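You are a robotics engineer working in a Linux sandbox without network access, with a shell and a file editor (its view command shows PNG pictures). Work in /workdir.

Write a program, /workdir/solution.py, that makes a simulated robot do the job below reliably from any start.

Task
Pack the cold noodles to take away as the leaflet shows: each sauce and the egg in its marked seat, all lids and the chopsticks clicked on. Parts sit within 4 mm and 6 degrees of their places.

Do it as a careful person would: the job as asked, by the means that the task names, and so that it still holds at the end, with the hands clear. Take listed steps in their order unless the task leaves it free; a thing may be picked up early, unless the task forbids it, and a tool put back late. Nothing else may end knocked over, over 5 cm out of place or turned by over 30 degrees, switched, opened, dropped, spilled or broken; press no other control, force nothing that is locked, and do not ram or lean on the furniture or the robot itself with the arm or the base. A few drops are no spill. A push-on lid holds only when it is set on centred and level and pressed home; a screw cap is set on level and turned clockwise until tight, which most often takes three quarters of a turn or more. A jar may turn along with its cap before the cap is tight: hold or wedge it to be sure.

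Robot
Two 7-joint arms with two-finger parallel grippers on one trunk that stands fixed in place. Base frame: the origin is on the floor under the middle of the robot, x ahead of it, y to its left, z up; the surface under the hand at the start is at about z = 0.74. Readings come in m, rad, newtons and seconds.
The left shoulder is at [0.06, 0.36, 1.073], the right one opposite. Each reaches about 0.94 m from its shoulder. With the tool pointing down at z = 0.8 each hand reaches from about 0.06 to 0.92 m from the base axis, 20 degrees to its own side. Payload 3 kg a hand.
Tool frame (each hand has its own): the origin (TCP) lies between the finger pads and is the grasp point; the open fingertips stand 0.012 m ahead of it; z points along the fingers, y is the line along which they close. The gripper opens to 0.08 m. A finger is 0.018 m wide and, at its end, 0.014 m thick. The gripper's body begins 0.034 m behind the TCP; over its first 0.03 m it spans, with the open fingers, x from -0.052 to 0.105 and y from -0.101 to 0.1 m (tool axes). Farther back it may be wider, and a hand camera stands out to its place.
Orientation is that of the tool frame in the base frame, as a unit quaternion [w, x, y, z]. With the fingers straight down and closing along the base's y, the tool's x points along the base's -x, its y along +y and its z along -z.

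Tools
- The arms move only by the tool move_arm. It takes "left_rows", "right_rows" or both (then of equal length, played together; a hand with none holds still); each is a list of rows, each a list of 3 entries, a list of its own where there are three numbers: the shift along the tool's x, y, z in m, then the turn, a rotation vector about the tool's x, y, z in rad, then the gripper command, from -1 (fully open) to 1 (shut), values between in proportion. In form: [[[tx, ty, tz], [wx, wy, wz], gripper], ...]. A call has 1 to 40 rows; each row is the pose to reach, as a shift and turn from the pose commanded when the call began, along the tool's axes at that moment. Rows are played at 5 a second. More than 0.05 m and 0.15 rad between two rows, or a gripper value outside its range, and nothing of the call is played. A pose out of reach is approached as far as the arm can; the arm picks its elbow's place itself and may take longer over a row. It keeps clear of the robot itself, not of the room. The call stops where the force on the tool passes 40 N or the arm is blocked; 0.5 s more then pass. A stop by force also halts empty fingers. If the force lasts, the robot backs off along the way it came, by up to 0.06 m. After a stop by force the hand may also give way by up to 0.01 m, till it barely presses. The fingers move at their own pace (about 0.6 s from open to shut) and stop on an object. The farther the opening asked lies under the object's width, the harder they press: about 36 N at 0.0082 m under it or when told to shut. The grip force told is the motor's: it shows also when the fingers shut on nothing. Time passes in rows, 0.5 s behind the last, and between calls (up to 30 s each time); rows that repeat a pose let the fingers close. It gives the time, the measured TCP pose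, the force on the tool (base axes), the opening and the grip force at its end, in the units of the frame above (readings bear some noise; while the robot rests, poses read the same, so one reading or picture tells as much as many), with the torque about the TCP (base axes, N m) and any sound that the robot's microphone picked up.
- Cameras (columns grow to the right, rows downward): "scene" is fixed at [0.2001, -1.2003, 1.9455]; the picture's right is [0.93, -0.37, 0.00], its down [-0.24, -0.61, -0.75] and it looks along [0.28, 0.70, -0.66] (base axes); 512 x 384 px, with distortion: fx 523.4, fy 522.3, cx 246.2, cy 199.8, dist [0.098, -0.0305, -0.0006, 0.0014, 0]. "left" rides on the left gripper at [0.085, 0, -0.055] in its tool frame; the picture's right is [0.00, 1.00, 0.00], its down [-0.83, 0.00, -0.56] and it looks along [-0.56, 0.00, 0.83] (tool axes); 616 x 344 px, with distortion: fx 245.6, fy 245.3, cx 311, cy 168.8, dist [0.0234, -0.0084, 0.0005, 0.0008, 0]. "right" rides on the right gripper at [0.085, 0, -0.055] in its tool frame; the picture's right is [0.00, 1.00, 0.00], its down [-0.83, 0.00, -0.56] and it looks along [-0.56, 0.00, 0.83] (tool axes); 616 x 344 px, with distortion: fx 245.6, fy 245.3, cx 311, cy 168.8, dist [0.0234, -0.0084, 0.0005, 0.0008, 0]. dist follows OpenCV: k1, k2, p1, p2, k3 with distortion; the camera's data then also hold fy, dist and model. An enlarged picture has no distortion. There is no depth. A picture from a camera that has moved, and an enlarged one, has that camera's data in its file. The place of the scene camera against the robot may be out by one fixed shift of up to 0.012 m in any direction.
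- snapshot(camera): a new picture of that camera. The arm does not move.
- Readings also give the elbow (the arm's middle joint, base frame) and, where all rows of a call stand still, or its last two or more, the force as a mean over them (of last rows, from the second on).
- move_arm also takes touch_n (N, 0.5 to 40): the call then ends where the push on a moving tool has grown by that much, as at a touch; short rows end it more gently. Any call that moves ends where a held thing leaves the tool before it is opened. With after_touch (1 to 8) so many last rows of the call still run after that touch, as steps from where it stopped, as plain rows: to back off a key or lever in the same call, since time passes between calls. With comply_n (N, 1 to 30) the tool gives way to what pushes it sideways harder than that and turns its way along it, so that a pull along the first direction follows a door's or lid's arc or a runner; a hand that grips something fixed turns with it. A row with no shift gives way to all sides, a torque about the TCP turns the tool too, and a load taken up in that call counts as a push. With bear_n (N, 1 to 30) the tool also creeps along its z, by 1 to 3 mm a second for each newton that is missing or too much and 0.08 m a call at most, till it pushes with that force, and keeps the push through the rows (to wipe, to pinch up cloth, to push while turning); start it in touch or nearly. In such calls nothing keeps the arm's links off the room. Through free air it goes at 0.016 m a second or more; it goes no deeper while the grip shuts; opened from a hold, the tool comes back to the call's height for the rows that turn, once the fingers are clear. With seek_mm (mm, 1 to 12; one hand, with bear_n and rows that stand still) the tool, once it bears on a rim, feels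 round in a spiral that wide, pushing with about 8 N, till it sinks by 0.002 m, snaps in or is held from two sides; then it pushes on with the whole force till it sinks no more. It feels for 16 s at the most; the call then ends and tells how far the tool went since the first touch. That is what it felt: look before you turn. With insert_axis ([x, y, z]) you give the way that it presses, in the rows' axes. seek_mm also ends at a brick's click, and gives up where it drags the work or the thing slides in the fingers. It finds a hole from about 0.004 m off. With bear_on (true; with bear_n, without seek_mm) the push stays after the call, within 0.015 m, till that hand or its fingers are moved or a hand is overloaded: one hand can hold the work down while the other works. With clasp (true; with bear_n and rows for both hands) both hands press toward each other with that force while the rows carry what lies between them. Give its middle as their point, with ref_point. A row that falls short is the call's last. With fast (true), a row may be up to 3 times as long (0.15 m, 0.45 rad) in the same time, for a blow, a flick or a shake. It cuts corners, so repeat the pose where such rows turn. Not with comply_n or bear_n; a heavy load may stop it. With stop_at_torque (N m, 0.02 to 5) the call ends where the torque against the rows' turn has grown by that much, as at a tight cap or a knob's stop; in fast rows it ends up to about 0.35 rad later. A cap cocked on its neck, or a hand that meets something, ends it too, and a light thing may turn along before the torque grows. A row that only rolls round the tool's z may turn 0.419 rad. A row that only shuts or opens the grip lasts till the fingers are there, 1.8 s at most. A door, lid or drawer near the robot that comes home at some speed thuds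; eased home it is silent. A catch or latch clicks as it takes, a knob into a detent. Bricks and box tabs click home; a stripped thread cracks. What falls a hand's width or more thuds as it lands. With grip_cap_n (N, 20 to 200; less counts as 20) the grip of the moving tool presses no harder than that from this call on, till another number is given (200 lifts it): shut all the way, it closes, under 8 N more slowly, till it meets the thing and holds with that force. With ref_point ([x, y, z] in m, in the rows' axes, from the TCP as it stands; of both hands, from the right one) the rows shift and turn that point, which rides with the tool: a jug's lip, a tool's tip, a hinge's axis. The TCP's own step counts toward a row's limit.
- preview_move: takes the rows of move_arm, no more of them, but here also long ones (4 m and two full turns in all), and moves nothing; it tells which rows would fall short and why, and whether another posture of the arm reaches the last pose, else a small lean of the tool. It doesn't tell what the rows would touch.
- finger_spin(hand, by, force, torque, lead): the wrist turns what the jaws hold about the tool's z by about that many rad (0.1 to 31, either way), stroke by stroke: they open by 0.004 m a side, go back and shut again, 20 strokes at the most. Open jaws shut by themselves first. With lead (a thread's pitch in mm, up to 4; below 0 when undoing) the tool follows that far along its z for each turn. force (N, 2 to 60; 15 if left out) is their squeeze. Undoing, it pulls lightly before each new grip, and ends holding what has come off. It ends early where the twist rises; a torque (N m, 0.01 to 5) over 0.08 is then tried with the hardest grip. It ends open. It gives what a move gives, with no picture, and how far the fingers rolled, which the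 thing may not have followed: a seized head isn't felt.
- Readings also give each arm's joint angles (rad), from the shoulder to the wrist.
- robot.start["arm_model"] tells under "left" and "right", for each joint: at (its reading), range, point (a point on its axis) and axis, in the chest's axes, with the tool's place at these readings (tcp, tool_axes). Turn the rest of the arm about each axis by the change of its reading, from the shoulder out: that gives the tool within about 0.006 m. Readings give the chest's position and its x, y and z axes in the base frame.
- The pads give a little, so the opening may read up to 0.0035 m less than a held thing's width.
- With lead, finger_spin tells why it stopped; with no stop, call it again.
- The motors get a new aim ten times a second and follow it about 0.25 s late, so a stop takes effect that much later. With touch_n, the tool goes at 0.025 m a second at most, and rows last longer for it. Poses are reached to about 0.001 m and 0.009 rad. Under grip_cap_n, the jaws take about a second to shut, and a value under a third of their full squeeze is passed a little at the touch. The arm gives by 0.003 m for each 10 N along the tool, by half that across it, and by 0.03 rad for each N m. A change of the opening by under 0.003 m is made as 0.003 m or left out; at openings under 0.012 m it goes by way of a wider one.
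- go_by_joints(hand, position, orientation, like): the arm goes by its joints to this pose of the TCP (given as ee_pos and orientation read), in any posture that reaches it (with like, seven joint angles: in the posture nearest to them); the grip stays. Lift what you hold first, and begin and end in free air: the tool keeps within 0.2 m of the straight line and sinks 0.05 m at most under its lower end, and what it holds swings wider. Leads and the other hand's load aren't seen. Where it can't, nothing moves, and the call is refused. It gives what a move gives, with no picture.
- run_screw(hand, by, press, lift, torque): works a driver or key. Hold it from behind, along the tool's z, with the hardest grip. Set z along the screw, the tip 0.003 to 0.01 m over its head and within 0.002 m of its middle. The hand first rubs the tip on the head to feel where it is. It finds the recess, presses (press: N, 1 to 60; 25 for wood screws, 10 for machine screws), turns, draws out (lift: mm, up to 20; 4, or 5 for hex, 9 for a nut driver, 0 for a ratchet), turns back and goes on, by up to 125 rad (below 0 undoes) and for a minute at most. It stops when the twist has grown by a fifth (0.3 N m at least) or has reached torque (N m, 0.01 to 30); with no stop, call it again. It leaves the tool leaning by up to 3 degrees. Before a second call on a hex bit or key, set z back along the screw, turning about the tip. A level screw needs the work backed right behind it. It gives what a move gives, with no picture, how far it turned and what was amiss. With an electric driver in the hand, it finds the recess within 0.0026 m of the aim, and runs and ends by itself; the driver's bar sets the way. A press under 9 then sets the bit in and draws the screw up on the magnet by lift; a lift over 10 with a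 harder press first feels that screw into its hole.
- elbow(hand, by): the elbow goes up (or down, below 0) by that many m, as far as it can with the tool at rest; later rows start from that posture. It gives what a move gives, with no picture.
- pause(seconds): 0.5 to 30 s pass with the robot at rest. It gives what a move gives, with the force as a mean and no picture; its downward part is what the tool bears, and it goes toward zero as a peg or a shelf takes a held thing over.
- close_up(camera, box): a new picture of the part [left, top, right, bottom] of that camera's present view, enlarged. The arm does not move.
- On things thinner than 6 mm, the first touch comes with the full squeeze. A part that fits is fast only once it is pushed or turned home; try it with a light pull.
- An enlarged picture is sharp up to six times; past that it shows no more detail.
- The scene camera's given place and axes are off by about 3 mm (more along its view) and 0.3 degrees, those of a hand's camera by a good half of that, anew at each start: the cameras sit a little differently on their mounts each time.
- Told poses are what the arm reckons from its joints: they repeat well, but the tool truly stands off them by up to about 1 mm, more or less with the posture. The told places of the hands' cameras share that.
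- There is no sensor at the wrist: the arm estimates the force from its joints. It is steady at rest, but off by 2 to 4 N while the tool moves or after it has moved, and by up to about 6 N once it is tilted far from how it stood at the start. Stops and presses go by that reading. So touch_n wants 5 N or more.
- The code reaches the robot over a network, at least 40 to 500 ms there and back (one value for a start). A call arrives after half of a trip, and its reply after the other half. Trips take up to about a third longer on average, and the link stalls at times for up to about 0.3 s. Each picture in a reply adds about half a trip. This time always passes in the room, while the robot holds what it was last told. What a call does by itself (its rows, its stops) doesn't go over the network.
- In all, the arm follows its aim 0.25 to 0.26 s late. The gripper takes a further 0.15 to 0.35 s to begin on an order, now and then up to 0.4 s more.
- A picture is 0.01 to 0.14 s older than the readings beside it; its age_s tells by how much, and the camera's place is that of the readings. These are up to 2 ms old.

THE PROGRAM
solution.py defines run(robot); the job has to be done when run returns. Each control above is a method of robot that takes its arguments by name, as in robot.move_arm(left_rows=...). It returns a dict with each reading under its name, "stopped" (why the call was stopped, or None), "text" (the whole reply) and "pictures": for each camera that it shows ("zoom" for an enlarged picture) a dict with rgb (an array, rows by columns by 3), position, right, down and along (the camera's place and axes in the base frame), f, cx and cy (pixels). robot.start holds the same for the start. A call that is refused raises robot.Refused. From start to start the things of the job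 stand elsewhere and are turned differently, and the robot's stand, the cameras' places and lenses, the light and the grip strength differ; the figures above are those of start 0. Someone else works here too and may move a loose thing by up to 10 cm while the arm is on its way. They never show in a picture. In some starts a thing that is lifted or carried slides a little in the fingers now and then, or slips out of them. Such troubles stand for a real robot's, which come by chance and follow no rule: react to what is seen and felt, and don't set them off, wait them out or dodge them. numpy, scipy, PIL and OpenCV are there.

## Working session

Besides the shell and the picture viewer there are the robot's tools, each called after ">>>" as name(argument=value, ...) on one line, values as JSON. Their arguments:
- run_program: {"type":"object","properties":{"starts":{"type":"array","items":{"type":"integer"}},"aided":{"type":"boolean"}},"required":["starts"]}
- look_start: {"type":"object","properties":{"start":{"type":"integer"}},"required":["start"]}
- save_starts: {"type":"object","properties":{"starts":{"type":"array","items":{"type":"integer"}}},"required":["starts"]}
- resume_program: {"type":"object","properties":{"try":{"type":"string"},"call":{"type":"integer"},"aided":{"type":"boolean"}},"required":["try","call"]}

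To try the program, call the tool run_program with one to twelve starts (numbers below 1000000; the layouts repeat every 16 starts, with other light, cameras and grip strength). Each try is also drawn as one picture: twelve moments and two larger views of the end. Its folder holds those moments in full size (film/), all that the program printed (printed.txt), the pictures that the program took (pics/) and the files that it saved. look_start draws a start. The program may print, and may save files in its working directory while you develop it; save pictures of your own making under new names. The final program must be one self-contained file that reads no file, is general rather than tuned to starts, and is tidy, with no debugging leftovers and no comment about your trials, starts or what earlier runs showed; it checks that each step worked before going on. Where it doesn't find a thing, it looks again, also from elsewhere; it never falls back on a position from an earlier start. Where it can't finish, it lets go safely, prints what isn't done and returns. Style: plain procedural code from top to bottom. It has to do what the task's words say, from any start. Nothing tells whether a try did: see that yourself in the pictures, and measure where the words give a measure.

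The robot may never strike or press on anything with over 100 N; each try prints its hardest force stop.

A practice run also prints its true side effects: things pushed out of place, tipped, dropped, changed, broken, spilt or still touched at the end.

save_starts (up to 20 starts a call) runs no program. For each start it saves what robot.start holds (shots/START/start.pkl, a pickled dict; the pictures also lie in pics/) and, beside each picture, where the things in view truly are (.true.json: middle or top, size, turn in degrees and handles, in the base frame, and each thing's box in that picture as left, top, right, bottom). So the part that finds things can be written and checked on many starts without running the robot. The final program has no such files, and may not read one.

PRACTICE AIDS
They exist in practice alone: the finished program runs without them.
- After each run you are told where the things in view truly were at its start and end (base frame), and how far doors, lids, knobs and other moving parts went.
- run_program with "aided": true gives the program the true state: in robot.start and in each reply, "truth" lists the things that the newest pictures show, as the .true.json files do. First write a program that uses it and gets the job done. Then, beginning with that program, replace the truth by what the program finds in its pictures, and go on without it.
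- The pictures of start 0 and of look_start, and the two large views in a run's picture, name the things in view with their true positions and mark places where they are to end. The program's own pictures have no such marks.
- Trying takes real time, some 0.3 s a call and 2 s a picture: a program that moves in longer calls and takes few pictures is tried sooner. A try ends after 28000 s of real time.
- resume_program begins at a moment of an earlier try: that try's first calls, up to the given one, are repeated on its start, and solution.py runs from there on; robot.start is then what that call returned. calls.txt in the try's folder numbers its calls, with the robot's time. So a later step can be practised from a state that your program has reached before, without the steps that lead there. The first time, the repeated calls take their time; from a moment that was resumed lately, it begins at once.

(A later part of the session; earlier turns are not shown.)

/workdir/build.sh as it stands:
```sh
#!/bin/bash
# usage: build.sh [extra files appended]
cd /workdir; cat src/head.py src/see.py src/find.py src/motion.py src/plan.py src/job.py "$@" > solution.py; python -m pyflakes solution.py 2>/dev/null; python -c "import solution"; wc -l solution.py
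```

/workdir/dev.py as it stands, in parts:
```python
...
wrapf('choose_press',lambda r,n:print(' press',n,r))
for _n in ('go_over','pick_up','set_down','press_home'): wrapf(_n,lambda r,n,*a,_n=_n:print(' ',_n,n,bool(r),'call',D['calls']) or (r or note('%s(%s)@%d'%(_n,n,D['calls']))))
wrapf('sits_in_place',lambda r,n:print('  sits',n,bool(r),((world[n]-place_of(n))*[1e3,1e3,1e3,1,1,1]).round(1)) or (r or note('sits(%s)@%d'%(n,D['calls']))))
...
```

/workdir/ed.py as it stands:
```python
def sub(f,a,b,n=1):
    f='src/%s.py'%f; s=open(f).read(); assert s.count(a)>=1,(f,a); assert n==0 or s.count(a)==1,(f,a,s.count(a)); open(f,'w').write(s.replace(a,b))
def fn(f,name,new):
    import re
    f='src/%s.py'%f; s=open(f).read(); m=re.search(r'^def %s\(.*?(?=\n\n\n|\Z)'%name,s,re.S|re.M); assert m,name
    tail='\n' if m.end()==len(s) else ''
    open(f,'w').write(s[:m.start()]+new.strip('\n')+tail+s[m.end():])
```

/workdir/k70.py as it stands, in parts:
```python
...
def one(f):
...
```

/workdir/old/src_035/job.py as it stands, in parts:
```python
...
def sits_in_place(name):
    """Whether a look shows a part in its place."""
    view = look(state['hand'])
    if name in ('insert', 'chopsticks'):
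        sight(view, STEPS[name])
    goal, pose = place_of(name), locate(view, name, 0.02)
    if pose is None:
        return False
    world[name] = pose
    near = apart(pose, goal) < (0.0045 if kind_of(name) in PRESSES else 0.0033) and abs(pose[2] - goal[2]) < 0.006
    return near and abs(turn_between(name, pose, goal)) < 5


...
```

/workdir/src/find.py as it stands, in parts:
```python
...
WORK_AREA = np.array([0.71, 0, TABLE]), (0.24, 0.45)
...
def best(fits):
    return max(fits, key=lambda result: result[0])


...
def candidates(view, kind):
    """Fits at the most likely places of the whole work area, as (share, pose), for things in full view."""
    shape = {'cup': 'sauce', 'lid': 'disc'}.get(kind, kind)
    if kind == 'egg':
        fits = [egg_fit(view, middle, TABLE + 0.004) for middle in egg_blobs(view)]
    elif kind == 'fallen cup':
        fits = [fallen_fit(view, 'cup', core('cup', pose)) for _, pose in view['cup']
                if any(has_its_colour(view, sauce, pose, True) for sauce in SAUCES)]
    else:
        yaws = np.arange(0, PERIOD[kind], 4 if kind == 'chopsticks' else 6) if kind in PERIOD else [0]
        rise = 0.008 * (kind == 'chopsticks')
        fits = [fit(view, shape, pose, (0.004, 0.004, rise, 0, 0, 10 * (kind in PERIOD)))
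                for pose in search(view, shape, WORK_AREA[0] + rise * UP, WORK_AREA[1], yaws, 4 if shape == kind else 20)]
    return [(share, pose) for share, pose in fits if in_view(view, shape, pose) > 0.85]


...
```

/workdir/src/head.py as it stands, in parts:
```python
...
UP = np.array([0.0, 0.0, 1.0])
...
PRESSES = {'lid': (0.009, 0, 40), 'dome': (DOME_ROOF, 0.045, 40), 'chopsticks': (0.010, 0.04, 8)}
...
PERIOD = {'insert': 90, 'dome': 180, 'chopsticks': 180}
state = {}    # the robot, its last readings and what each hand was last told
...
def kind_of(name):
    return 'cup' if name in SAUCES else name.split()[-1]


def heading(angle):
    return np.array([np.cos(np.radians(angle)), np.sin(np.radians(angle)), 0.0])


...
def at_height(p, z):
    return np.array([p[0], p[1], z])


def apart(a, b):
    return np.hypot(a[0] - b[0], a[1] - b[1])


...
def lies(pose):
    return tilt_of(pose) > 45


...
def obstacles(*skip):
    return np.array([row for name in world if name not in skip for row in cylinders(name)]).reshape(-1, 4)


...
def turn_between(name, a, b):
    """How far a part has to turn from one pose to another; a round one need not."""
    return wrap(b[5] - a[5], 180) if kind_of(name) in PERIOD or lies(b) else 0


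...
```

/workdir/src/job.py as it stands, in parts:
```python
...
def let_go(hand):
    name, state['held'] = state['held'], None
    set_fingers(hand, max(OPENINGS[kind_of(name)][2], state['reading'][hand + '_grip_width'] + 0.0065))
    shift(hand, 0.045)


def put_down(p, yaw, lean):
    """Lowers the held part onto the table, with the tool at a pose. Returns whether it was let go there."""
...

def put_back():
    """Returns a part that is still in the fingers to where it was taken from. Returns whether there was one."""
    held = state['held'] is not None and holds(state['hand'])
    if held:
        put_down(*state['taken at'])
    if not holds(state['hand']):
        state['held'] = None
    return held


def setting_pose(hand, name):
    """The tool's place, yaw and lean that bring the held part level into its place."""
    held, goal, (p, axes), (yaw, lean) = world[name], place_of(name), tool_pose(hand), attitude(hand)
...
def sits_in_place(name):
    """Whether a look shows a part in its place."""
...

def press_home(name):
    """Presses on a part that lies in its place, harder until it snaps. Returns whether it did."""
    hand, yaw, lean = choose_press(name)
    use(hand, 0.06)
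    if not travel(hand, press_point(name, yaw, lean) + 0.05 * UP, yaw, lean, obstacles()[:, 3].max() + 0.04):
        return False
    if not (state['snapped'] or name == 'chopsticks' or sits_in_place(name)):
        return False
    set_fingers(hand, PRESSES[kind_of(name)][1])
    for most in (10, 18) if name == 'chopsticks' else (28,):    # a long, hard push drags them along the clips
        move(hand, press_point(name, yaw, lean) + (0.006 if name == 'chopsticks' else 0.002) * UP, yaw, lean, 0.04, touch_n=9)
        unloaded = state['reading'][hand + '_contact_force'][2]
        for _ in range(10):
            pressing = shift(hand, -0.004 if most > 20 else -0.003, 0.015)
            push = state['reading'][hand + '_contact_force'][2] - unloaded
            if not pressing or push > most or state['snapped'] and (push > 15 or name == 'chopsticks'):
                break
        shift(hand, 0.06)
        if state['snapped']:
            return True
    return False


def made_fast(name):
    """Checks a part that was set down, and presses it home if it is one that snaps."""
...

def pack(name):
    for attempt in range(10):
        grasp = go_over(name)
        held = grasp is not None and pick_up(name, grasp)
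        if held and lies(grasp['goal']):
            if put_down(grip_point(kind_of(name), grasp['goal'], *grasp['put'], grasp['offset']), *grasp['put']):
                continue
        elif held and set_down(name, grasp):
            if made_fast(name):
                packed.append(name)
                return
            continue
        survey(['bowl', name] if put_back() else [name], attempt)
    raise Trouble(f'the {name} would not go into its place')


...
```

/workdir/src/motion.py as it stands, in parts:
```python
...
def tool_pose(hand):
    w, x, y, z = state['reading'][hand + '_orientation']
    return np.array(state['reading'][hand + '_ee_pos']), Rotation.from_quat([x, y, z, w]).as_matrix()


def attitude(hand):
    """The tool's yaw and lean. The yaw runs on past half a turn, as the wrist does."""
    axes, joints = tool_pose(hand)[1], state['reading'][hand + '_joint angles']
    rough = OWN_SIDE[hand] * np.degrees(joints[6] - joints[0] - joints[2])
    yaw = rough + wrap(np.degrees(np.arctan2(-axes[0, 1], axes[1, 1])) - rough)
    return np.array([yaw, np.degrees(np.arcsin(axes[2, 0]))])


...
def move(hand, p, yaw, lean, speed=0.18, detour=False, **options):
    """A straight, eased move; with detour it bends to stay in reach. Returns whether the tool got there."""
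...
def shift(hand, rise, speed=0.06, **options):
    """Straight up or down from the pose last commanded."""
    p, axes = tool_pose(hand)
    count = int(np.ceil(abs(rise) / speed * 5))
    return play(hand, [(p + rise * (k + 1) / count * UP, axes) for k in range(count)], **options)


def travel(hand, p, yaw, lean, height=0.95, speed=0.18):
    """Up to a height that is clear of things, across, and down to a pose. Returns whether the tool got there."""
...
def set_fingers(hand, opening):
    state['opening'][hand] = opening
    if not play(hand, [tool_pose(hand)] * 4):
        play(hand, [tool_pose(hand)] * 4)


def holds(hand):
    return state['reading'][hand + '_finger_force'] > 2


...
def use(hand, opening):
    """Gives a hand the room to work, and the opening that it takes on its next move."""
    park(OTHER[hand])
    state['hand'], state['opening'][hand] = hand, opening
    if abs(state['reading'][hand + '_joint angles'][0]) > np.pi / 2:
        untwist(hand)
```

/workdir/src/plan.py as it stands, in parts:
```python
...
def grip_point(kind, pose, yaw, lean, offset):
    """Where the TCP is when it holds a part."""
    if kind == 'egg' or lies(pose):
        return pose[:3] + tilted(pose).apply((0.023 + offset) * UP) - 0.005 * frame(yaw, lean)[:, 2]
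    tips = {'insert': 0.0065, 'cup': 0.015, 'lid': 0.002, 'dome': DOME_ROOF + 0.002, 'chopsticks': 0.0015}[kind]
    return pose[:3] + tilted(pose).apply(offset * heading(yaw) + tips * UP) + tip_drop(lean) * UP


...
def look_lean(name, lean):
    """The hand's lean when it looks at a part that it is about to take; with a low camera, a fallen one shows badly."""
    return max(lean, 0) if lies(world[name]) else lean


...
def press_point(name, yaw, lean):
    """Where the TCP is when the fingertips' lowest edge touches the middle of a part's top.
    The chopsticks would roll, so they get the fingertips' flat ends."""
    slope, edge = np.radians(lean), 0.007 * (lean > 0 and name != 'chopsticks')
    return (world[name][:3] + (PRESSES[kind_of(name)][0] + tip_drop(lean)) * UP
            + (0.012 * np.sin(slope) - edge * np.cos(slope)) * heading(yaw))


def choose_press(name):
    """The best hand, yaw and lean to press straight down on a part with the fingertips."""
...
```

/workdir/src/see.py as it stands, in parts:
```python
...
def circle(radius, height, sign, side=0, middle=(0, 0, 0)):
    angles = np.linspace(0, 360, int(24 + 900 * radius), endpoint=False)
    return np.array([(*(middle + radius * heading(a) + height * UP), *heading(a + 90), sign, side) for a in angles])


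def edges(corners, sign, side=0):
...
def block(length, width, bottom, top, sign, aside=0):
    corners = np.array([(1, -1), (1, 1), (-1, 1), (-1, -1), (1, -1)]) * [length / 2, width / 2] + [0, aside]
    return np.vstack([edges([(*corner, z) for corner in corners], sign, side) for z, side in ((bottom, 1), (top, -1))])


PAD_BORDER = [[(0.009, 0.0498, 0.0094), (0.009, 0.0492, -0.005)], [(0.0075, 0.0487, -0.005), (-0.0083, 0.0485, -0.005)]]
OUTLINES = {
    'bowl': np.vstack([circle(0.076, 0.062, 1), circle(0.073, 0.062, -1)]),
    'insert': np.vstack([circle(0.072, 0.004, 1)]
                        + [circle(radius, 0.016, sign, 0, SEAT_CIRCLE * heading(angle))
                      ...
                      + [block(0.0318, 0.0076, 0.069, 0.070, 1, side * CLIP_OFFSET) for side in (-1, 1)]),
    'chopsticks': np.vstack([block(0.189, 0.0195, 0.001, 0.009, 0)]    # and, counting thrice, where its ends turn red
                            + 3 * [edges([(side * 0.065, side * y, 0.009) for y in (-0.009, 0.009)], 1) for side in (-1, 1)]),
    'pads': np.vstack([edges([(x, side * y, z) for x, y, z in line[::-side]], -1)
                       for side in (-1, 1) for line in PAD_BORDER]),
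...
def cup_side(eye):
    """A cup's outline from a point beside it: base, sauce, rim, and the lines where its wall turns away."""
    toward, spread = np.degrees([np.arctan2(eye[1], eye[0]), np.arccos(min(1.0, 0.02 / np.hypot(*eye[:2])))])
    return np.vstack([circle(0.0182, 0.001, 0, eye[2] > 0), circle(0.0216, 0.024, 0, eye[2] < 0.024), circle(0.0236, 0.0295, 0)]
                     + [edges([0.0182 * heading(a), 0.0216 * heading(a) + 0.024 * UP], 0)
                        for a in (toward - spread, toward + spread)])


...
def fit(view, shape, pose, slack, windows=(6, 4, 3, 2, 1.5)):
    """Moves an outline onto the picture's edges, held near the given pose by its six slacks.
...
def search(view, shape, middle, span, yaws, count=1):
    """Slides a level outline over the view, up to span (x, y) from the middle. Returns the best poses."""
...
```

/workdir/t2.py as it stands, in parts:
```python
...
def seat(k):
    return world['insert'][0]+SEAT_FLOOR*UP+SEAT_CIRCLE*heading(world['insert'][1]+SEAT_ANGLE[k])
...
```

```bash
cd /workdir; awk 'length>120 {print FILENAME":"FNR": "length": "$0}' src/*.py; python -m pyflakes --version; python -m pycodestyle --version
```

```text
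src/find.py:6: 122: TINTS = {'table': (0, 0, 0), 'chilli': (0.85, 0.2, -0.2), 'vinegar': (-0.12, 0.35, -0.27), 'sesame': (-0.04, -0.05, 0.22),
src/find.py:76: 121:     """The best fit of an egg that leans in its stand or seat. One view tells where it is, but not which way it leans."""
src/find.py:79: 128:     share, pose = best(fit(view, 'egg', start, (0.004, 0.004, 0.002, 10, 10, 0), (16, 12, 9, 6, 4, 2, 1.5)) for start in starts)
src/find.py:119: 122:                 for pose in search(view, shape, WORK_AREA[0] + rise * UP, WORK_AREA[1], yaws, 4 if shape == kind else 20)]
src/job.py:92: 131:     if not move(hand, grip_point(kind, was, yaw, lean, grasp['offset']) + 0.035 * UP, yaw, look_lean(name, lean), 0.05, touch_n=9):
src/job.py:185: 133:     near = not lies(pose) and apart(pose, goal) < (0.0045 if kind_of(name) in PRESSES else 0.0033) and abs(pose[2] - goal[2]) < 0.006
src/job.py:199: 126:         move(hand, press_point(name, yaw, lean) + (0.006 if name == 'chopsticks' else 0.002) * UP, yaw, lean, 0.04, touch_n=9)
src/motion.py:67: 121:         return all(move(hand, *stop, speed, detour, **options) for stop in ((midway, *(was + turn / 2)), (p, yaw, lean)))
src/see.py:41: 126:                             + 3 * [edges([(side * 0.065, side * y, 0.009) for y in (-0.009, 0.009)], 1) for side in (-1, 1)]),
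src/see.py:67: 128:     return np.vstack([circle(0.0182, 0.001, 0, eye[2] > 0), circle(0.0216, 0.024, 0, eye[2] < 0.024), circle(0.0236, 0.0295, 0)]
python3.13: No module named pyflakes
python3.13: No module named pycodestyle
```

View /workdir/start0/pics/000_scene.png

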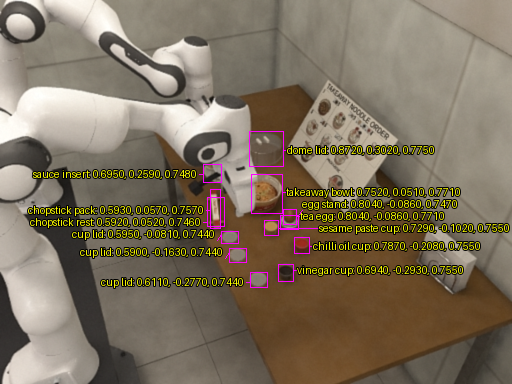

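```bash
cd /workdir; cp -r src old/src_050; python - <<'E'
from ed import *
sub('find',"""TINTS = {'table': (0, 0, 0), 'chilli': (0.85, 0.2, -0.2), 'vinegar': (-0.12, 0.35, -0.27), 'sesame': (-0.04, -0.05, 0.22),
         'egg': (0.15, -0.02, -0.02), 'pale': (-0.22, 0.4, 0.17)}""",
"""TINTS = {'table': (0, 0, 0), 'chilli': (0.85, 0.2, -0.2), 'vinegar': (-0.12, 0.35, -0.27),
         'sesame': (-0.04, -0.05, 0.22), 'egg': (0.15, -0.02, -0.02), 'pale': (-0.22, 0.4, 0.17)}""")
sub('find','''"""The best fit of an egg that leans in its stand or seat. One view tells where it is, but not which way it leans."""''',
'''"""The best fit of an egg that leans in its stand or seat. One view tells where it is, not which way it leans."""''')
sub('find',"""    share, pose = best(fit(view, 'egg', start, (0.004, 0.004, 0.002, 10, 10, 0), (16, 12, 9, 6, 4, 2, 1.5)) for start in starts)
""","""    share, pose = best(fit(view, 'egg', start, (0.004, 0.004, 0.002, 10, 10, 0), (16, 12, 9, 6, 4, 2, 1.5))
                       for start in starts)
""")
sub('find',"""        rise = 0.008 * (kind == 'chopsticks')
        fits = [fit(view, shape, pose, (0.004, 0.004, rise, 0, 0, 10 * (kind in PERIOD)))
                for pose in search(view, shape, WORK_AREA[0] + rise * UP, WORK_AREA[1], yaws, 4 if shape == kind else 20)]
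""","""        rise, count = 0.008 * (kind == 'chopsticks'), 4 if shape == kind else 20
        fits = [fit(view, shape, pose, (0.004, 0.004, rise, 0, 0, 10 * (kind in PERIOD)))
                for pose in search(view, shape, WORK_AREA[0] + rise * UP, WORK_AREA[1], yaws, count)]
""")
sub('job',"""    if not move(hand, grip_point(kind, was, yaw, lean, grasp['offset']) + 0.035 * UP, yaw, look_lean(name, lean), 0.05, touch_n=9):
""","""    above = grip_point(kind, was, yaw, lean, grasp['offset']) + 0.035 * UP
    if not move(hand, above, yaw, look_lean(name, lean), 0.05, touch_n=9):
""")
sub('job',"""    near = not lies(pose) and apart(pose, goal) < (0.0045 if kind_of(name) in PRESSES else 0.0033) and abs(pose[2] - goal[2]) < 0.006
    return near and abs(turn_between(name, pose, goal)) < 5
""","""    near = apart(pose, goal) < (0.0045 if kind_of(name) in PRESSES else 0.0033) and abs(pose[2] - goal[2]) < 0.006
    return near and not lies(pose) and abs(turn_between(name, pose, goal)) < 5
""")
sub('motion',"""        return all(move(hand, *stop, speed, detour, **options) for stop in ((midway, *(was + turn / 2)), (p, yaw, lean)))
""","""        stops = (midway, *(was + turn / 2)), (p, yaw, lean)
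        return all(move(hand, *stop, speed, detour, **options) for stop in stops)
""")
sub('see',"""PAD_BORDER = [[(0.009, 0.0498, 0.0094), (0.009, 0.0492, -0.005)], [(0.0075, 0.0487, -0.005), (-0.0083, 0.0485, -0.005)]]
""","""PAD_BORDER = [[(0.009, 0.0498, 0.0094), (0.009, 0.0492, -0.005)], [(0.0075, 0.0487, -0.005), (-0.0083, 0.0485, -0.005)]]
# Where the chopsticks' ends turn red. These edges fix their place lengthwise, so they count thrice.
RED_ENDS = 3 * [edges([(side * 0.065, side * y, 0.009) for y in (-0.009, 0.009)], 1) for side in (-1, 1)]
""")
sub('see',"""np.vstack([block(0.189, 0.0195, 0.001, 0.009, 0)]    # and, counting thrice, where its ends turn red
                            + 3 * [edges([(side * 0.065, side * y, 0.009) for y in (-0.009, 0.009)], 1) for side in (-1, 1)]),
""","""np.vstack([block(0.189, 0.0195, 0.001, 0.009, 0), *RED_ENDS]),
""")
sub('see',"""    return np.vstack([circle(0.0182, 0.001, 0, eye[2] > 0), circle(0.0216, 0.024, 0, eye[2] < 0.024), circle(0.0236, 0.0295, 0)]
                     + [edges([0.0182 * heading(a), 0.0216 * heading(a) + 0.024 * UP], 0)
                        for a in (toward - spread, toward + spread)])
""","""    wall = [edges([0.0182 * heading(a), 0.0216 * heading(a) + 0.024 * UP], 0)
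            for a in (toward - spread, toward + spread)]
    return np.vstack([circle(0.0182, 0.001, 0, eye[2] > 0), circle(0.0216, 0.024, 0, eye[2] < 0.024),
                      circle(0.0236, 0.0295, 0), *wall])
""")
fn('job','put_back','''
def put_back():
    """Returns a part that is still in the fingers to where it was taken from or, if the way there is blocked,
    lowers it where it is. Returns whether there was one."""
    hand = state['hand']
    held = state['held'] is not None and holds(hand)
    if held and not put_down(*state['taken at']) and holds(hand):
        move(hand, at_height(tool_pose(hand)[0], state['taken at'][0][2]), *attitude(hand), 0.025, touch_n=7)
        let_go(hand)
    state['held'] = None
    return held
''')
fn('job','press_home','''
def press_home(name):
    """Presses on a part that lies in its place, harder until it snaps. Returns whether it did."""
    hand, yaw, lean = choose_press(name)
    lightly = name == 'chopsticks'    # a long, hard push drags them along the clips
    use(hand, 0.06)
    if not travel(hand, press_point(name, yaw, lean) + 0.05 * UP, yaw, lean, obstacles()[:, 3].max() + 0.04):
        return False
    if not (state['snapped'] or lightly or sits_in_place(name)):
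        return False
    set_fingers(hand, PRESSES[kind_of(name)][1])
    for most in (10, 18) if lightly else (28,):
        move(hand, press_point(name, yaw, lean) + (0.006 if lightly else 0.002) * UP, yaw, lean, 0.04, touch_n=9)
        unloaded = state['reading'][hand + '_contact_force'][2]
        for _ in range(10):
            pressing = shift(hand, -0.003 if lightly else -0.004, 0.015)
            push = state['reading'][hand + '_contact_force'][2] - unloaded
            if not pressing or push > most or state['snapped'] and (push > 15 or lightly):
                break
        shift(hand, 0.06)
        if state['snapped']:
            return True
    return False
''')
sub('job',"def pack(name):\n","def pack(name):\n    \"\"\"Brings a part into its place. After a mishap it looks over the table and begins the part anew.\"\"\"\n")
E
awk 'length>120 {print FILENAME":"FNR": "length": "$0}' src/*.py; ./build.sh dev.py
```

```text
1194 solution.py
```

>>> run_program(starts=[186,187,188,189,190,191,192,193,194,195,196,197], aided=true)

```text
start 186: the program ran to its end; ended at 439 s after 240 calls; force stops 0; side effects: none; picture: runs/051_start186/film.png
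truly, at the start (base frame, m): takeaway bowl middle [0.778, 0.06, 0.771], turned -89.0 degrees; sauce insert middle [0.666, 0.293, 0.748], turned -105.0 degrees; chilli oil cup middle [0.701, -0.154, 0.755], turned -93.0 degrees; vinegar cup middle [0.722, -0.237, 0.755], turned -103.0 degrees; sesame paste cup middle [0.756, -0.059, 0.755], turned -90.0 degrees; tea egg middle [0.8, -0.143, 0.771], turned -63.0 degrees; cup lid middle [0.628, -0.097, 0.744], turned -86.0 degrees; cup lid middle [0.597, -0.184, 0.744], turned -95.0 degrees; cup lid middle [0.595, -0.291, 0.744], turned -115.0 degrees; dome lid middle [0.871, 0.297, 0.775], turned -75.0 degrees; chopstick pack middle [0.63, 0.06, 0.757], turned -102.0 degrees; chopstick rest middle [0.629, 0.055, 0.746], turned -102.0 degrees
truly, at the end (base frame, m): takeaway bowl middle [0.778, 0.06, 0.771], turned -89.0 degrees; sauce insert middle [0.779, 0.061, 0.8], turned -90.0 degrees; vinegar cup middle [0.808, 0.032, 0.811], turned 64.0 degrees; cup lid middle [0.809, 0.092, 0.826], turned -98.0 degrees; cup lid middle [0.808, 0.032, 0.826], turned 136.0 degrees; dome lid middle [0.778, 0.06, 0.831], turned -90.0 degrees; chopstick pack middle [0.778, 0.061, 0.859], turned -90.0 degrees
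packed 10 t=438 cpu=20 | ins1.4 chi1.3 vin1.0 ses0.8 lid0.0 lid0.0 lid0.0 egg1.0 dom0.0 cho1.0 | go_over(insert)@11; survey(insert)@11; flipr@180; unflipr@208

start 187: the program ran to its end; ended at 428 s after 239 calls; force stops 0; side effects: none; picture: runs/051_start187/film.png
truly, at the start (base frame, m): takeaway bowl middle [0.759, 0.061, 0.771], turned -79.0 degrees; sauce insert middle [0.629, 0.256, 0.748], turned -90.0 degrees; chilli oil cup middle [0.696, -0.168, 0.755], turned -72.0 degrees; vinegar cup middle [0.824, -0.274, 0.755], turned -53.0 degrees; sesame paste cup middle [0.698, -0.08, 0.755], turned -95.0 degrees; tea egg middle [0.798, -0.101, 0.771], turned -106.0 degrees; cup lid middle [0.59, -0.094, 0.744], turned -102.0 degrees; cup lid middle [0.578, -0.176, 0.744], turned -91.0 degrees; cup lid middle [0.609, -0.277, 0.744], turned -76.0 degrees; dome lid middle [0.83, 0.287, 0.775], turned -85.0 degrees; chopstick pack middle [0.597, 0.066, 0.757], turned -84.0 degrees; chopstick rest middle [0.597, 0.061, 0.746], turned -84.0 degrees
truly, at the end (base frame, m): takeaway bowl middle [0.76, 0.061, 0.771], turned -80.0 degrees; sauce insert middle [0.761, 0.061, 0.8], turned -90.0 degrees; chilli oil cup middle [0.792, 0.09, 0.811], turned -9.0 degrees; vinegar cup middle [0.79, 0.03, 0.811], turned 68.0 degrees; sesame paste cup middle [0.731, 0.091, 0.811], turned -64.0 degrees; tea egg middle [0.731, 0.032, 0.823], turned -110.0 degrees; cup lid middle [0.79, 0.03, 0.826], turned 126.0 degrees; cup lid middle [0.792, 0.09, 0.824], turned -103.0 degrees; cup lid middle [0.731, 0.091, 0.824], turned -20.0 degrees; dome lid middle [0.76, 0.061, 0.831], turned -90.0 degrees; chopstick pack middle [0.76, 0.061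, 0.859], turned -90.0 degrees
packed 10 t=428 cpu=22 | ins1.0 chi1.5 vin1.5 ses0.4 lid0.0 lid0.0 lid0.0 egg0.8 dom0.0 cho0.0 | go_over(sesame)@65; survey(sesame)@65

start 188: the program ran to its end; ended at 598 s after 276 calls; force stops 0; side effects: none; picture: runs/051_start188/film.png
truly, at the start (base frame, m): takeaway bowl middle [0.778, 0.085, 0.771], turned -91.0 degrees; sauce insert middle [0.661, 0.269, 0.748], turned -79.0 degrees; chilli oil cup middle [0.792, -0.055, 0.755], turned -61.0 degrees; vinegar cup middle [0.689, -0.222, 0.755], turned -72.0 degrees; sesame paste cup middle [0.713, -0.122, 0.755], turned -91.0 degrees; tea egg middle [0.804, -0.168, 0.771], turned -57.0 degrees; cup lid middle [0.644, -0.09, 0.744], turned -82.0 degrees; cup lid middle [0.597, -0.168, 0.744], turned -83.0 degrees; cup lid middle [0.674, -0.316, 0.744], turned -61.0 degrees; dome lid middle [0.847, 0.282, 0.775], turned -93.0 degrees; chopstick pack middle [0.65, 0.052, 0.757], turned -90.0 degrees; chopstick rest middle [0.65, 0.047, 0.746], turned -90.0 degrees; egg stand middle [0.804, -0.168, 0.747], turned -57.0 degrees
truly, at the end (base frame, m): takeaway bowl middle [0.778, 0.084, 0.771], turned -91.0 degrees; sauce insert middle [0.778, 0.084, 0.8], turned -90.0 degrees; chilli oil cup middle [0.807, 0.114, 0.811], turned -93.0 degrees; vinegar cup middle [0.808, 0.054, 0.811], turned 20.0 degrees; sesame paste cup middle [0.748, 0.115, 0.811], turned -44.0 degrees; tea egg middle [0.748, 0.054, 0.823], turned 27.0 degrees; cup lid middle [0.807, 0.114, 0.824], turned -94.0 degrees; cup lid middle [0.808, 0.054, 0.824], turned 153.0 degrees; cup lid middle [0.748, 0.115, 0.826], turned -1.0 degrees; dome lid middle [0.778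, 0.084, 0.832], turned -90.0 degrees; chopstick pack middle [0.778, 0.084, 0.86], turned -90.0 degrees
packed 10 t=597 cpu=41 | ins0.0 chi0.8 vin0.4 ses1.3 lid0.0 lid0.0 lid0.0 egg0.4 dom0.0 cho0.0 | slip@16; set_down(insert)@16; survey(insert)@16; slip@27; set_down(insert)@27; survey(insert)@27; flipr@109; unflipr@163; thud@214; slip@214; set_down(dome)@214; survey(dome)@214

start 189: the program ran to its end; ended at 444 s after 232 calls; force stops 0; side effects: none; picture: runs/051_start189/film.png
truly, at the start (base frame, m): takeaway bowl middle [0.787, 0.034, 0.771], turned -89.0 degrees; sauce insert middle [0.639, 0.255, 0.748], turned -99.0 degrees; chilli oil cup middle [0.725, -0.177, 0.755], turned -98.0 degrees; vinegar cup middle [0.706, -0.269, 0.755], turned -72.0 degrees; sesame paste cup middle [0.717, -0.104, 0.755], turned -80.0 degrees; tea egg middle [0.811, -0.109, 0.771], turned -124.0 degrees; cup lid middle [0.617, -0.097, 0.744], turned -88.0 degrees; cup lid middle [0.623, -0.183, 0.744], turned -96.0 degrees; cup lid middle [0.621, -0.285, 0.744], turned -68.0 degrees; dome lid middle [0.827, 0.229, 0.775], turned -88.0 degrees; chopstick pack middle [0.617, 0.046, 0.757], turned -121.0 degrees; chopstick rest middle [0.614, 0.041, 0.746], turned -121.0 degrees
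truly, at the end (base frame, m): takeaway bowl middle [0.788, 0.034, 0.771], turned -89.0 degrees; sauce insert middle [0.79, 0.034, 0.8], turned -90.0 degrees; chilli oil cup middle [0.819, 0.065, 0.811], turned -29.0 degrees; vinegar cup middle [0.82, 0.004, 0.811], turned 48.0 degrees; sesame paste cup middle [0.76, 0.062, 0.811], turned -104.0 degrees; tea egg middle [0.758, 0.003, 0.823], turned -32.0 degrees; cup lid middle [0.819, 0.065, 0.826], turned -121.0 degrees; cup lid middle [0.82, 0.004, 0.824], turned 28.0 degrees; cup lid middle [0.76, 0.062, 0.824], turned -12.0 degrees; dome lid middle [0.788, 0.034, 0.832], turned -90.0 degrees; chopstick pack middle [0.788, 0.035, 0.86], turned -90.0 degrees
packed 10 t=442 cpu=16 | ins2.0 chi1.5 vin0.4 ses1.7 lid0.0 lid0.0 lid0.0 egg2.6 dom0.0 cho1.0 |

start 190: the program ran to its end; ended at 450 s after 230 calls; force stops 0; side effects: none; picture: runs/051_start190/film.png
truly, at the start (base frame, m): takeaway bowl middle [0.742, 0.052, 0.771], turned -76.0 degrees; sauce insert middle [0.659, 0.252, 0.748], turned -94.0 degrees; chilli oil cup middle [0.7, -0.179, 0.755], turned -90.0 degrees; vinegar cup middle [0.846, -0.251, 0.755], turned -99.0 degrees; sesame paste cup middle [0.688, -0.103, 0.755], turned -81.0 degrees; tea egg middle [0.804, -0.098, 0.771], turned -62.0 degrees; cup lid middle [0.603, -0.094, 0.744], turned -91.0 degrees; cup lid middle [0.623, -0.181, 0.744], turned -83.0 degrees; cup lid middle [0.637, -0.275, 0.744], turned -106.0 degrees; dome lid middle [0.839, 0.275, 0.775], turned -84.0 degrees; chopstick pack middle [0.596, 0.052, 0.757], turned -85.0 degrees; chopstick rest middle [0.596, 0.047, 0.746], turned -85.0 degrees
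truly, at the end (base frame, m): takeaway bowl middle [0.743, 0.051, 0.771], turned -76.0 degrees; sauce insert middle [0.744, 0.051, 0.8], turned -90.0 degrees; chilli oil cup middle [0.775, 0.08, 0.811], turned -50.0 degrees; vinegar cup middle [0.773, 0.021, 0.811], turned 36.0 degrees; sesame paste cup middle [0.715, 0.08, 0.811], turned -117.0 degrees; tea egg middle [0.714, 0.02, 0.823], turned 14.0 degrees; cup lid middle [0.775, 0.08, 0.824], turned -107.0 degrees; cup lid middle [0.773, 0.021, 0.824], turned -55.0 degrees; cup lid middle [0.715, 0.08, 0.824], turned -54.0 degrees; dome lid middle [0.743, 0.051, 0.831], turned -91.0 degrees; chopstick pack middle [0.742, 0.051, 0.859], turned -90.0 degrees
packed 10 t=448 cpu=16 | ins1.0 chi1.5 vin0.8 ses1.0 lid0.0 lid0.0 lid0.0 egg1.3 dom0.0 cho1.0 |

start 191: the program ran to its end; ended at 407 s after 233 calls; force stops 0; side effects: none; picture: runs/051_start191/film.png
truly, at the start (base frame, m): takeaway bowl middle [0.774, 0.056, 0.771], turned -93.0 degrees; sauce insert middle [0.626, 0.255, 0.748], turned -95.0 degrees; chilli oil cup middle [0.709, -0.19, 0.755], turned -81.0 degrees; vinegar cup middle [0.799, -0.257, 0.755], turned -83.0 degrees; sesame paste cup middle [0.733, -0.089, 0.755], turned -108.0 degrees; tea egg middle [0.819, -0.147, 0.771], turned -56.0 degrees; cup lid middle [0.641, -0.086, 0.744], turned -88.0 degrees; cup lid middle [0.624, -0.166, 0.744], turned -96.0 degrees; cup lid middle [0.701, -0.269, 0.744], turned -88.0 degrees; dome lid middle [0.827, 0.279, 0.775], turned -89.0 degrees; chopstick pack middle [0.636, 0.055, 0.757], turned -100.0 degrees; chopstick rest middle [0.635, 0.05, 0.746], turned -100.0 degrees; egg stand middle [0.819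, -0.147, 0.747], turned -56.0 degrees
truly, at the end (base frame, m): takeaway bowl middle [0.775, 0.056, 0.771], turned -93.0 degrees; sauce insert middle [0.776, 0.056, 0.8], turned -90.0 degrees; chilli oil cup middle [0.807, 0.086, 0.811], turned -5.0 degrees; vinegar cup middle [0.806, 0.026, 0.811], turned 61.0 degrees; sesame paste cup middle [0.746, 0.086, 0.811], turned -36.0 degrees; tea egg middle [0.747, 0.026, 0.823], turned -84.0 degrees; cup lid middle [0.806, 0.026, 0.824], turned 112.0 degrees; cup lid middle [0.807, 0.086, 0.826], turned -92.0 degrees; cup lid middle [0.746, 0.086, 0.824], turned -43.0 degrees; dome lid middle [0.776, 0.056, 0.832], turned -90.0 degrees; chopstick pack middle [0.776, 0.054, 0.86], turned -90.0 degrees
packed 10 t=406 cpu=18 | ins1.0 chi1.3 vin0.4 ses0.4 lid0.0 lid0.0 lid0.0 egg0.8 dom1.0 cho2.0 |

start 192: the program ran to its end; ended at 435 s after 230 calls; force stops 0; side effects: none; picture: runs/051_start192/film.png
truly, at the start (base frame, m): takeaway bowl middle [0.752, 0.051, 0.771], turned -103.0 degrees; sauce insert middle [0.695, 0.259, 0.748], turned -88.0 degrees; chilli oil cup middle [0.787, -0.208, 0.755], turned -102.0 degrees; vinegar cup middle [0.694, -0.293, 0.755], turned -62.0 degrees; sesame paste cup middle [0.729, -0.102, 0.755], turned -100.0 degrees; tea egg middle [0.804, -0.086, 0.771], turned -90.0 degrees; cup lid middle [0.595, -0.081, 0.744], turned -89.0 degrees; cup lid middle [0.59, -0.163, 0.744], turned -81.0 degrees; cup lid middle [0.611, -0.277, 0.744], turned -118.0 degrees; dome lid middle [0.872, 0.302, 0.775], turned -85.0 degrees; chopstick pack middle [0.593, 0.057, 0.757], turned -105.0 degrees; chopstick rest middle [0.592, 0.052, 0.746], turned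 -105.0 degrees
truly, at the end (base frame, m): takeaway bowl middle [0.752, 0.051, 0.771], turned -103.0 degrees; sauce insert middle [0.754, 0.05, 0.8], turned -90.0 degrees; chilli oil cup middle [0.782, 0.08, 0.811], turned -14.0 degrees; vinegar cup middle [0.784, 0.019, 0.811], turned 74.0 degrees; sesame paste cup middle [0.724, 0.08, 0.811], turned -107.0 degrees; tea egg middle [0.724, 0.021, 0.823], turned -102.0 degrees; cup lid middle [0.782, 0.081, 0.826], turned -125.0 degrees; cup lid middle [0.784, 0.019, 0.824], turned 142.0 degrees; cup lid middle [0.725, 0.08, 0.826], turned -62.0 degrees; dome lid middle [0.752, 0.051, 0.832], turned -91.0 degrees; chopstick pack middle [0.752, 0.049, 0.86], turned -90.0 degrees
packed 10 t=434 cpu=15 | ins2.2 chi1.7 vin1.3 ses0.4 lid1.0 lid0.0 lid1.0 egg0.8 dom0.0 cho2.0 |

start 193: the program ran to its end; ended at 533 s after 208 calls; force stops 0; side effects: none; picture: runs/051_start193/film.png
truly, at the start (base frame, m): takeaway bowl middle [0.76, 0.061, 0.771], turned -107.0 degrees; sauce insert middle [0.643, 0.253, 0.748], turned -93.0 degrees; chilli oil cup middle [0.774, -0.184, 0.755], turned -73.0 degrees; vinegar cup middle [0.769, -0.27, 0.755], turned -105.0 degrees; sesame paste cup middle [0.727, -0.083, 0.755], turned -84.0 degrees; tea egg middle [0.813, -0.099, 0.771], turned -75.0 degrees; cup lid middle [0.58, -0.092, 0.744], turned -100.0 degrees; cup lid middle [0.604, -0.172, 0.744], turned -88.0 degrees; cup lid middle [0.688, -0.263, 0.744], turned -66.0 degrees; dome lid middle [0.835, 0.276, 0.775], turned -79.0 degrees; chopstick pack middle [0.585, 0.065, 0.757], turned -81.0 degrees; chopstick rest middle [0.585, 0.06, 0.746], turned -81.0 degrees
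truly, at the end (base frame, m): takeaway bowl middle [0.761, 0.061, 0.771], turned -107.0 degrees; sauce insert middle [0.762, 0.061, 0.8], turned -90.0 degrees; chilli oil cup middle [0.792, 0.09, 0.811], turned 30.0 degrees; vinegar cup middle [0.791, 0.031, 0.811], turned 14.0 degrees; sesame paste cup middle [0.733, 0.091, 0.811], turned -103.0 degrees; tea egg middle [0.845, -0.017, 0.759], turned 16.0 degrees; cup lid middle [0.791, 0.031, 0.824], turned 132.0 degrees; cup lid middle [0.792, 0.091, 0.826], turned -93.0 degrees; cup lid middle [0.733, 0.091, 0.824], turned -22.0 degrees; dome lid middle [0.835, 0.276, 0.775], turned -79.0 degrees; chopstick pack middle [0.585, 0.065, 0.757], turned -81.0 degrees
packed 7 t=532 cpu=188 | ins1.0 chi0.8 vin0.8 ses0.8 lid1.0 lid0.0 lid0.0 !!egg122.6 dz-64 t102 !!dom227.4 dz-57 y11 !!cho327.1 dz-102 y-2 | pick_up(insert)@13; survey(insert)@13; slip@175; set_down(egg)@175; survey(egg)@175; nograsp egg; go_over(egg)@178; survey(egg)@178; nograsp egg; go_over(egg)@182; survey(egg)@182; nograsp egg; go_over(egg)@184; survey(egg)@184; nograsp egg; go_over(egg)@186; survey(egg)@186; nograsp egg; go_over(egg)@190; survey(egg)@190; nograsp egg; go_over(egg)@192; survey(egg)@192; nograsp egg; go_over(egg)@194; survey(egg)@194; nograsp egg; go_over(egg)@198; survey(egg)@198; nograsp egg; go_over(egg)@202; survey(egg)@202

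start 194: the program ran to its end; ended at 480 s after 251 calls; force stops 0; side effects: none; picture: runs/051_start194/film.png
truly, at the start (base frame, m): takeaway bowl middle [0.789, 0.053, 0.771], turned -101.0 degrees; sauce insert middle [0.636, 0.282, 0.748], turned -100.0 degrees; chilli oil cup middle [0.691, -0.18, 0.755], turned -66.0 degrees; vinegar cup middle [0.714, -0.281, 0.755], turned -103.0 degrees; sesame paste cup middle [0.745, -0.089, 0.755], turned -82.0 degrees; tea egg middle [0.813, -0.168, 0.771], turned -75.0 degrees; cup lid middle [0.63, -0.098, 0.744], turned -83.0 degrees; cup lid middle [0.577, -0.174, 0.744], turned -80.0 degrees; cup lid middle [0.633, -0.307, 0.744], turned -129.0 degrees; dome lid middle [0.834, 0.289, 0.775], turned -97.0 degrees; chopstick pack middle [0.571, 0.063, 0.757], turned -92.0 degrees; chopstick rest middle [0.571, 0.058, 0.746], turned -92.0 degrees
truly, at the end (base frame, m): takeaway bowl middle [0.79, 0.053, 0.771], turned -101.0 degrees; sauce insert middle [0.789, 0.052, 0.8], turned -90.0 degrees; chilli oil cup middle [0.82, 0.081, 0.811], turned -14.0 degrees; vinegar cup middle [0.818, 0.024, 0.811], turned 12.0 degrees; sesame paste cup middle [0.76, 0.082, 0.811], turned -10.0 degrees; tea egg middle [0.759, 0.022, 0.823], turned 13.0 degrees; cup lid middle [0.82, 0.081, 0.826], turned -87.0 degrees; cup lid middle [0.76, 0.082, 0.826], turned -126.0 degrees; cup lid middle [0.818, 0.024, 0.824], turned 12.0 degrees; dome lid middle [0.79, 0.053, 0.831], turned -90.0 degrees; chopstick pack middle [0.79, 0.052, 0.859], turned -90.0 degrees
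packed 10 t=480 cpu=46 | ins1.4 chi1.5 vin1.8 ses0.8 lid0.0 lid0.0 lid0.0 egg0.4 dom0.0 cho1.0 | go_over(vinegar lid)@107; survey(vinegar lid)@107; go_over(egg)@174; survey(egg)@174

start 195: the program ran to its end; ended at 560 s after 256 calls; force stops 0; side effects: none; picture: runs/051_start195/film.png
truly, at the start (base frame, m): takeaway bowl middle [0.793, 0.04, 0.771], turned -92.0 degrees; sauce insert middle [0.64, 0.279, 0.748], turned -98.0 degrees; chilli oil cup middle [0.827, -0.165, 0.755], turned -112.0 degrees; vinegar cup middle [0.702, -0.254, 0.755], turned -129.0 degrees; sesame paste cup middle [0.753, -0.135, 0.755], turned -82.0 degrees; tea egg middle [0.909, -0.097, 0.771], turned -91.0 degrees; cup lid middle [0.606, -0.084, 0.744], turned -96.0 degrees; cup lid middle [0.635, -0.175, 0.744], turned -80.0 degrees; cup lid middle [0.591, -0.286, 0.744], turned -75.0 degrees; dome lid middle [0.868, 0.246, 0.775], turned -120.0 degrees; chopstick pack middle [0.624, 0.056, 0.757], turned -84.0 degrees; chopstick rest middle [0.625, 0.051, 0.746], turned -84.0 degrees
truly, at the end (base frame, m): takeaway bowl middle [0.794, 0.04, 0.771], turned -92.0 degrees; sauce insert middle [0.794, 0.041, 0.8], turned -90.0 degrees; chilli oil cup middle [0.824, 0.07, 0.811], turned -170.0 degrees; vinegar cup middle [0.822, 0.012, 0.811], turned -26.0 degrees; sesame paste cup middle [0.765, 0.07, 0.811], turned -18.0 degrees; tea egg middle [0.764, 0.011, 0.823], turned -91.0 degrees; cup lid middle [0.824, 0.07, 0.824], turned -112.0 degrees; cup lid middle [0.822, 0.012, 0.824], turned 176.0 degrees; cup lid middle [0.765, 0.07, 0.826], turned -19.0 degrees; dome lid middle [0.794, 0.04, 0.832], turned -90.0 degrees; chopstick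 pack middle [0.794, 0.039, 0.86], turned -91.0 degrees
packed 10 t=559 cpu=74 | ins1.0 chi0.8 vin1.8 ses1.0 lid0.0 lid0.0 lid0.0 egg0.4 dom0.0 cho1.0 | slip@54; set_down(vinegar)@54; survey(vinegar)@54

start 196: the program ran to its end; ended at 445 s after 233 calls; force stops 0; side effects: none; picture: runs/051_start196/film.png
truly, at the start (base frame, m): takeaway bowl middle [0.79, 0.034, 0.771], turned -87.0 degrees; sauce insert middle [0.64, 0.261, 0.748], turned -97.0 degrees; chilli oil cup middle [0.686, -0.165, 0.755], turned -103.0 degrees; vinegar cup middle [0.789, -0.262, 0.755], turned -68.0 degrees; sesame paste cup middle [0.731, -0.092, 0.755], turned -81.0 degrees; tea egg middle [0.806, -0.167, 0.771], turned -93.0 degrees; cup lid middle [0.597, -0.082, 0.744], turned -89.0 degrees; cup lid middle [0.606, -0.185, 0.744], turned -86.0 degrees; cup lid middle [0.689, -0.292, 0.744], turned -109.0 degrees; dome lid middle [0.831, 0.317, 0.775], turned -95.0 degrees; chopstick pack middle [0.607, 0.056, 0.757], turned -86.0 degrees; chopstick rest middle [0.608, 0.051, 0.746], turned -86.0 degrees
truly, at the end (base frame, m): takeaway bowl middle [0.79, 0.034, 0.771], turned -87.0 degrees; sauce insert middle [0.792, 0.035, 0.8], turned -90.0 degrees; chilli oil cup middle [0.821, 0.064, 0.811], turned -77.0 degrees; vinegar cup middle [0.821, 0.006, 0.811], turned 68.0 degrees; sesame paste cup middle [0.762, 0.065, 0.811], turned -103.0 degrees; tea egg middle [0.761, 0.007, 0.823], turned -9.0 degrees; cup lid middle [0.821, 0.064, 0.824], turned -101.0 degrees; cup lid middle [0.821, 0.006, 0.824], turned 38.0 degrees; cup lid middle [0.762, 0.065, 0.824], turned -62.0 degrees; dome lid middle [0.79, 0.034, 0.832], turned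 -90.0 degrees; chopstick pack middle [0.79, 0.033, 0.86], turned -90.0 degrees
packed 10 t=444 cpu=17 | ins2.2 chi1.0 vin1.0 ses0.4 lid0.0 lid0.0 lid0.0 egg2.1 dom0.0 cho1.0 |

start 197: the program ran to its end; ended at 403 s after 233 calls; force stops 0; side effects: none; picture: runs/051_start197/film.png
truly, at the start (base frame, m): takeaway bowl middle [0.742, 0.063, 0.771], turned -112.0 degrees; sauce insert middle [0.644, 0.274, 0.748], turned -93.0 degrees; chilli oil cup middle [0.69, -0.185, 0.755], turned -88.0 degrees; vinegar cup middle [0.738, -0.295, 0.755], turned -102.0 degrees; sesame paste cup middle [0.712, -0.099, 0.755], turned -94.0 degrees; tea egg middle [0.794, -0.091, 0.771], turned -74.0 degrees; cup lid middle [0.575, -0.09, 0.744], turned -94.0 degrees; cup lid middle [0.598, -0.183, 0.744], turned -97.0 degrees; cup lid middle [0.611, -0.272, 0.744], turned -58.0 degrees; dome lid middle [0.831, 0.269, 0.775], turned -91.0 degrees; chopstick pack middle [0.601, 0.055, 0.757], turned -90.0 degrees; chopstick rest middle [0.601, 0.05, 0.746], turned -90.0 degrees; egg stand middle [0.794, -0.091, 0.747], turned -74.0 degrees
truly, at the end (base frame, m): takeaway bowl middle [0.742, 0.063, 0.771], turned -112.0 degrees
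packed 10 t=402 cpu=17 | ins2.0 chi1.5 vin0.4 ses0.8 lid0.0 lid0.0 lid0.0 egg1.5 dom0.0 cho1.0 |
```

```bash
cd /workdir; grep -A45 "PACK egg" runs/051_start193/log.txt | cut -c1-220; grep -A22 "PACK egg" runs/051_start194/log.txt | cut -c1-220; ls runs/051_start193 | tail -40 | tr '\n' ' '
```

```text
=== PACK egg call 166
 grasp egg {'cost': 1.5, 'hand': 'right', 'wide': 0.06, 'offset': 0, 'goal': [0.73, 0.03, 0.8, 0.0, 0.0, 0.0], 'take': [142, 5], 'put': [134, 5]}
 look 33 go_over right call 170 t 322.5
  locate egg [ 0.8128 -0.0994  0.744   0.      0.      0.    ] err [-0.2 -0.4 -0. ] dyaw 0.0 tilt 0/0
  go_over egg True call 170
   move True call 171 off [ 0.7 -0.3  1.2] [0.1 0.2] F [-0.9, -0.4, 0.9]
 look 34 pick_up right call 172 t 324.6
  locate egg [ 0.8135 -0.0993  0.7444  0.      0.      0.    ] err [ 0.5 -0.3  0.4] dyaw 0.0 tilt 0/0
   move True call 173 off [-0.6  0.3 -1.4] [-0.5  0.1] F [0.6, -3.0, -1.3]
   fingers 0.0370 0.0393 16.3
  pick_up egg True call 174
   >> call 175 331.1 stopped in row 6 (right hand): the held thing left the tool; the commanded pose is now the measured one
NOTE slip@175
   move False call 175 off [ 1.1  0.3 -6.6] [-0.  -0.2] F [-0.4, -1.2, -0.9]
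  set_down egg False call 175
NOTE set_down(egg)@175
NOTE survey(egg)@175
 look 35 survey right call 178 t 338.8
  survey bowl [0.762 0.061 0.74  0.    0.    0.   ] err [1.3 0.1 0. ] dyaw 0.0 tilt 0/0
  survey dome [  0.834   0.275   0.74    0.      0.    100.142] err [-0.7 -0.9  0. ] dyaw -0.9 tilt 0/0
  survey chopsticks [ 0.585  0.066  0.751  0.     0.    98.72 ] err [-0.4  0.7 -1. ] dyaw -0.3 tilt 0/0
  survey egg [  0.82   -0.035   0.765 -59.37   82.941  35.596] err [-24.5 -18.3  33.4] dyaw 0.0 tilt 102/102
 grasp egg None
NOTE nograsp egg
  go_over egg False call 178
NOTE go_over(egg)@178
NOTE survey(egg)@178
 look 36 survey right call 180 t 356.0
 look 37 survey right call 182 t 361.8
  survey bowl [0.762 0.061 0.74  0.    0.    0.   ] err [1.3 0.1 0. ] dyaw 0.0 tilt 0/0
  survey dome [  0.834   0.275   0.74    0.      0.    100.41 ] err [-1.  -0.7  0. ] dyaw -0.6 tilt 0/0
  survey chopsticks [ 0.584  0.065  0.752  0.     0.    98.649] err [-1.2  0.4  0.2] dyaw -0.4 tilt 0/0
  survey egg [  0.843  -0.045   0.758 -83.879  -4.514  93.08 ] err [ -2.1 -27.9  25.8] dyaw 0.0 tilt 84/102
 grasp egg None
NOTE nograsp egg
  go_over egg False call 182
NOTE go_over(egg)@182
NOTE survey(egg)@182
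 look 38 survey right call 184 t 379.0
  survey bowl [0.762 0.061 0.74  0.    0.    0.   ] err [1.3 0.1 0. ] dyaw 0.0 tilt 0/0
  survey dome [ 0.835  0.276  0.74   0.     0.    99.887] err [0.2 0.4 0. ] dyaw -1.1 tilt 0/0
  survey chopsticks [ 0.584  0.065  0.753  0.     0.    98.629] err [-0.9  0.2  0.6] dyaw -0.4 tilt 0/0
  survey egg [  0.83   -0.027   0.765 -48.787  89.576  28.575] err [-15.  -10.3  33.4] dyaw 0.0 tilt 102/102
 grasp egg None
NOTE nograsp egg
  go_over egg False call 184
=== PACK egg call 168
 grasp egg {'cost': 0.14, 'hand': 'right', 'wide': 0.07, 'offset': 0.0, 'goal': [0.63, -0.12, 0.76, -84.0, 0.0, 90.0], 'take': [162.45, 5.0], 'put': [90.0, -13.0]}
 look 32 go_over right call 174 t 340.4
  locate egg None [([0.813, -0.168, 0.771], 0)]
  go_over egg False call 174
NOTE go_over(egg)@174
NOTE survey(egg)@174
 look 33 survey right call 178 t 350.2
  survey bowl [0.791 0.053 0.74  0.    0.    0.   ] err [0.7 0.2 0. ] dyaw 0.0 tilt 0/0
  survey dome [ 0.828  0.288  0.74   0.     0.    83.685] err [-6.3 -0.6  0. ] dyaw 0.7 tilt 0/0
  survey chopsticks [ 0.568  0.064  0.751  0.     0.    88.054] err [-2.6  1.  -0.6] dyaw 0.1 tilt 0/0
  survey egg [ 0.81  -0.167  0.744  0.     0.     0.   ] err [-3.   1.3  0.2] dyaw 0.0 tilt 0/0
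 grasp egg {'cost': 1.27, 'hand': 'right', 'wide': 0.06, 'offset': 0, 'goal': [0.76, 0.02, 0.8, 0.0, 0.0, 0.0], 'take': [138, 5], 'put': [226, 5]}
 look 34 go_over right call 181 t 362.8
  locate egg [ 0.8131 -0.1673  0.7444  0.      0.      0.    ] err [0.1 0.7 0.4] dyaw 0.0 tilt 0/0
  go_over egg True call 181
   move True call 182 off [-0.6  0.1 -0.9] [0.  0.1] F [-2.0, -0.6, 0.0]
 look 35 pick_up right call 183 t 364.8
  locate egg [ 0.8126 -0.1673  0.7435  0.      0.      0.    ] err [-0.4  0.7 -0.5] dyaw 0.0 tilt 0/0
   move True call 184 off [-0.2 -0.3  0.8] [-0. -0.] F [-2.4, -1.7, 0.1]
   fingers 0.0370 0.0396 9.0
  pick_up egg True call 185
 look 36 set_down right call 188 t 375.2
024_set_down.pk 025_go_over.pk 026_pick_up.pk 027_set_down.pk 028_sits_in_place.pk 029_go_over.pk 030_pick_up.pk 031_set_down.pk 032_sits_in_place.pk 033_go_over.pk 034_pick_up.pk 035_survey.pk 036_survey.pk 037_survey.pk 038_survey.pk 039_survey.pk 040_survey.pk 041_survey.pk 042_survey.pk 043_survey.pk 044_survey.pk 045_survey.pk 046_survey.pk 047_survey.pk 048_survey.pk calls.txt film film.png log.txt pics printed.txt solution.py state_007.pk state_034.pk state_052.pk state_070.pk state_088.pk state_112.pk state_138.pk state_166.pk 
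```

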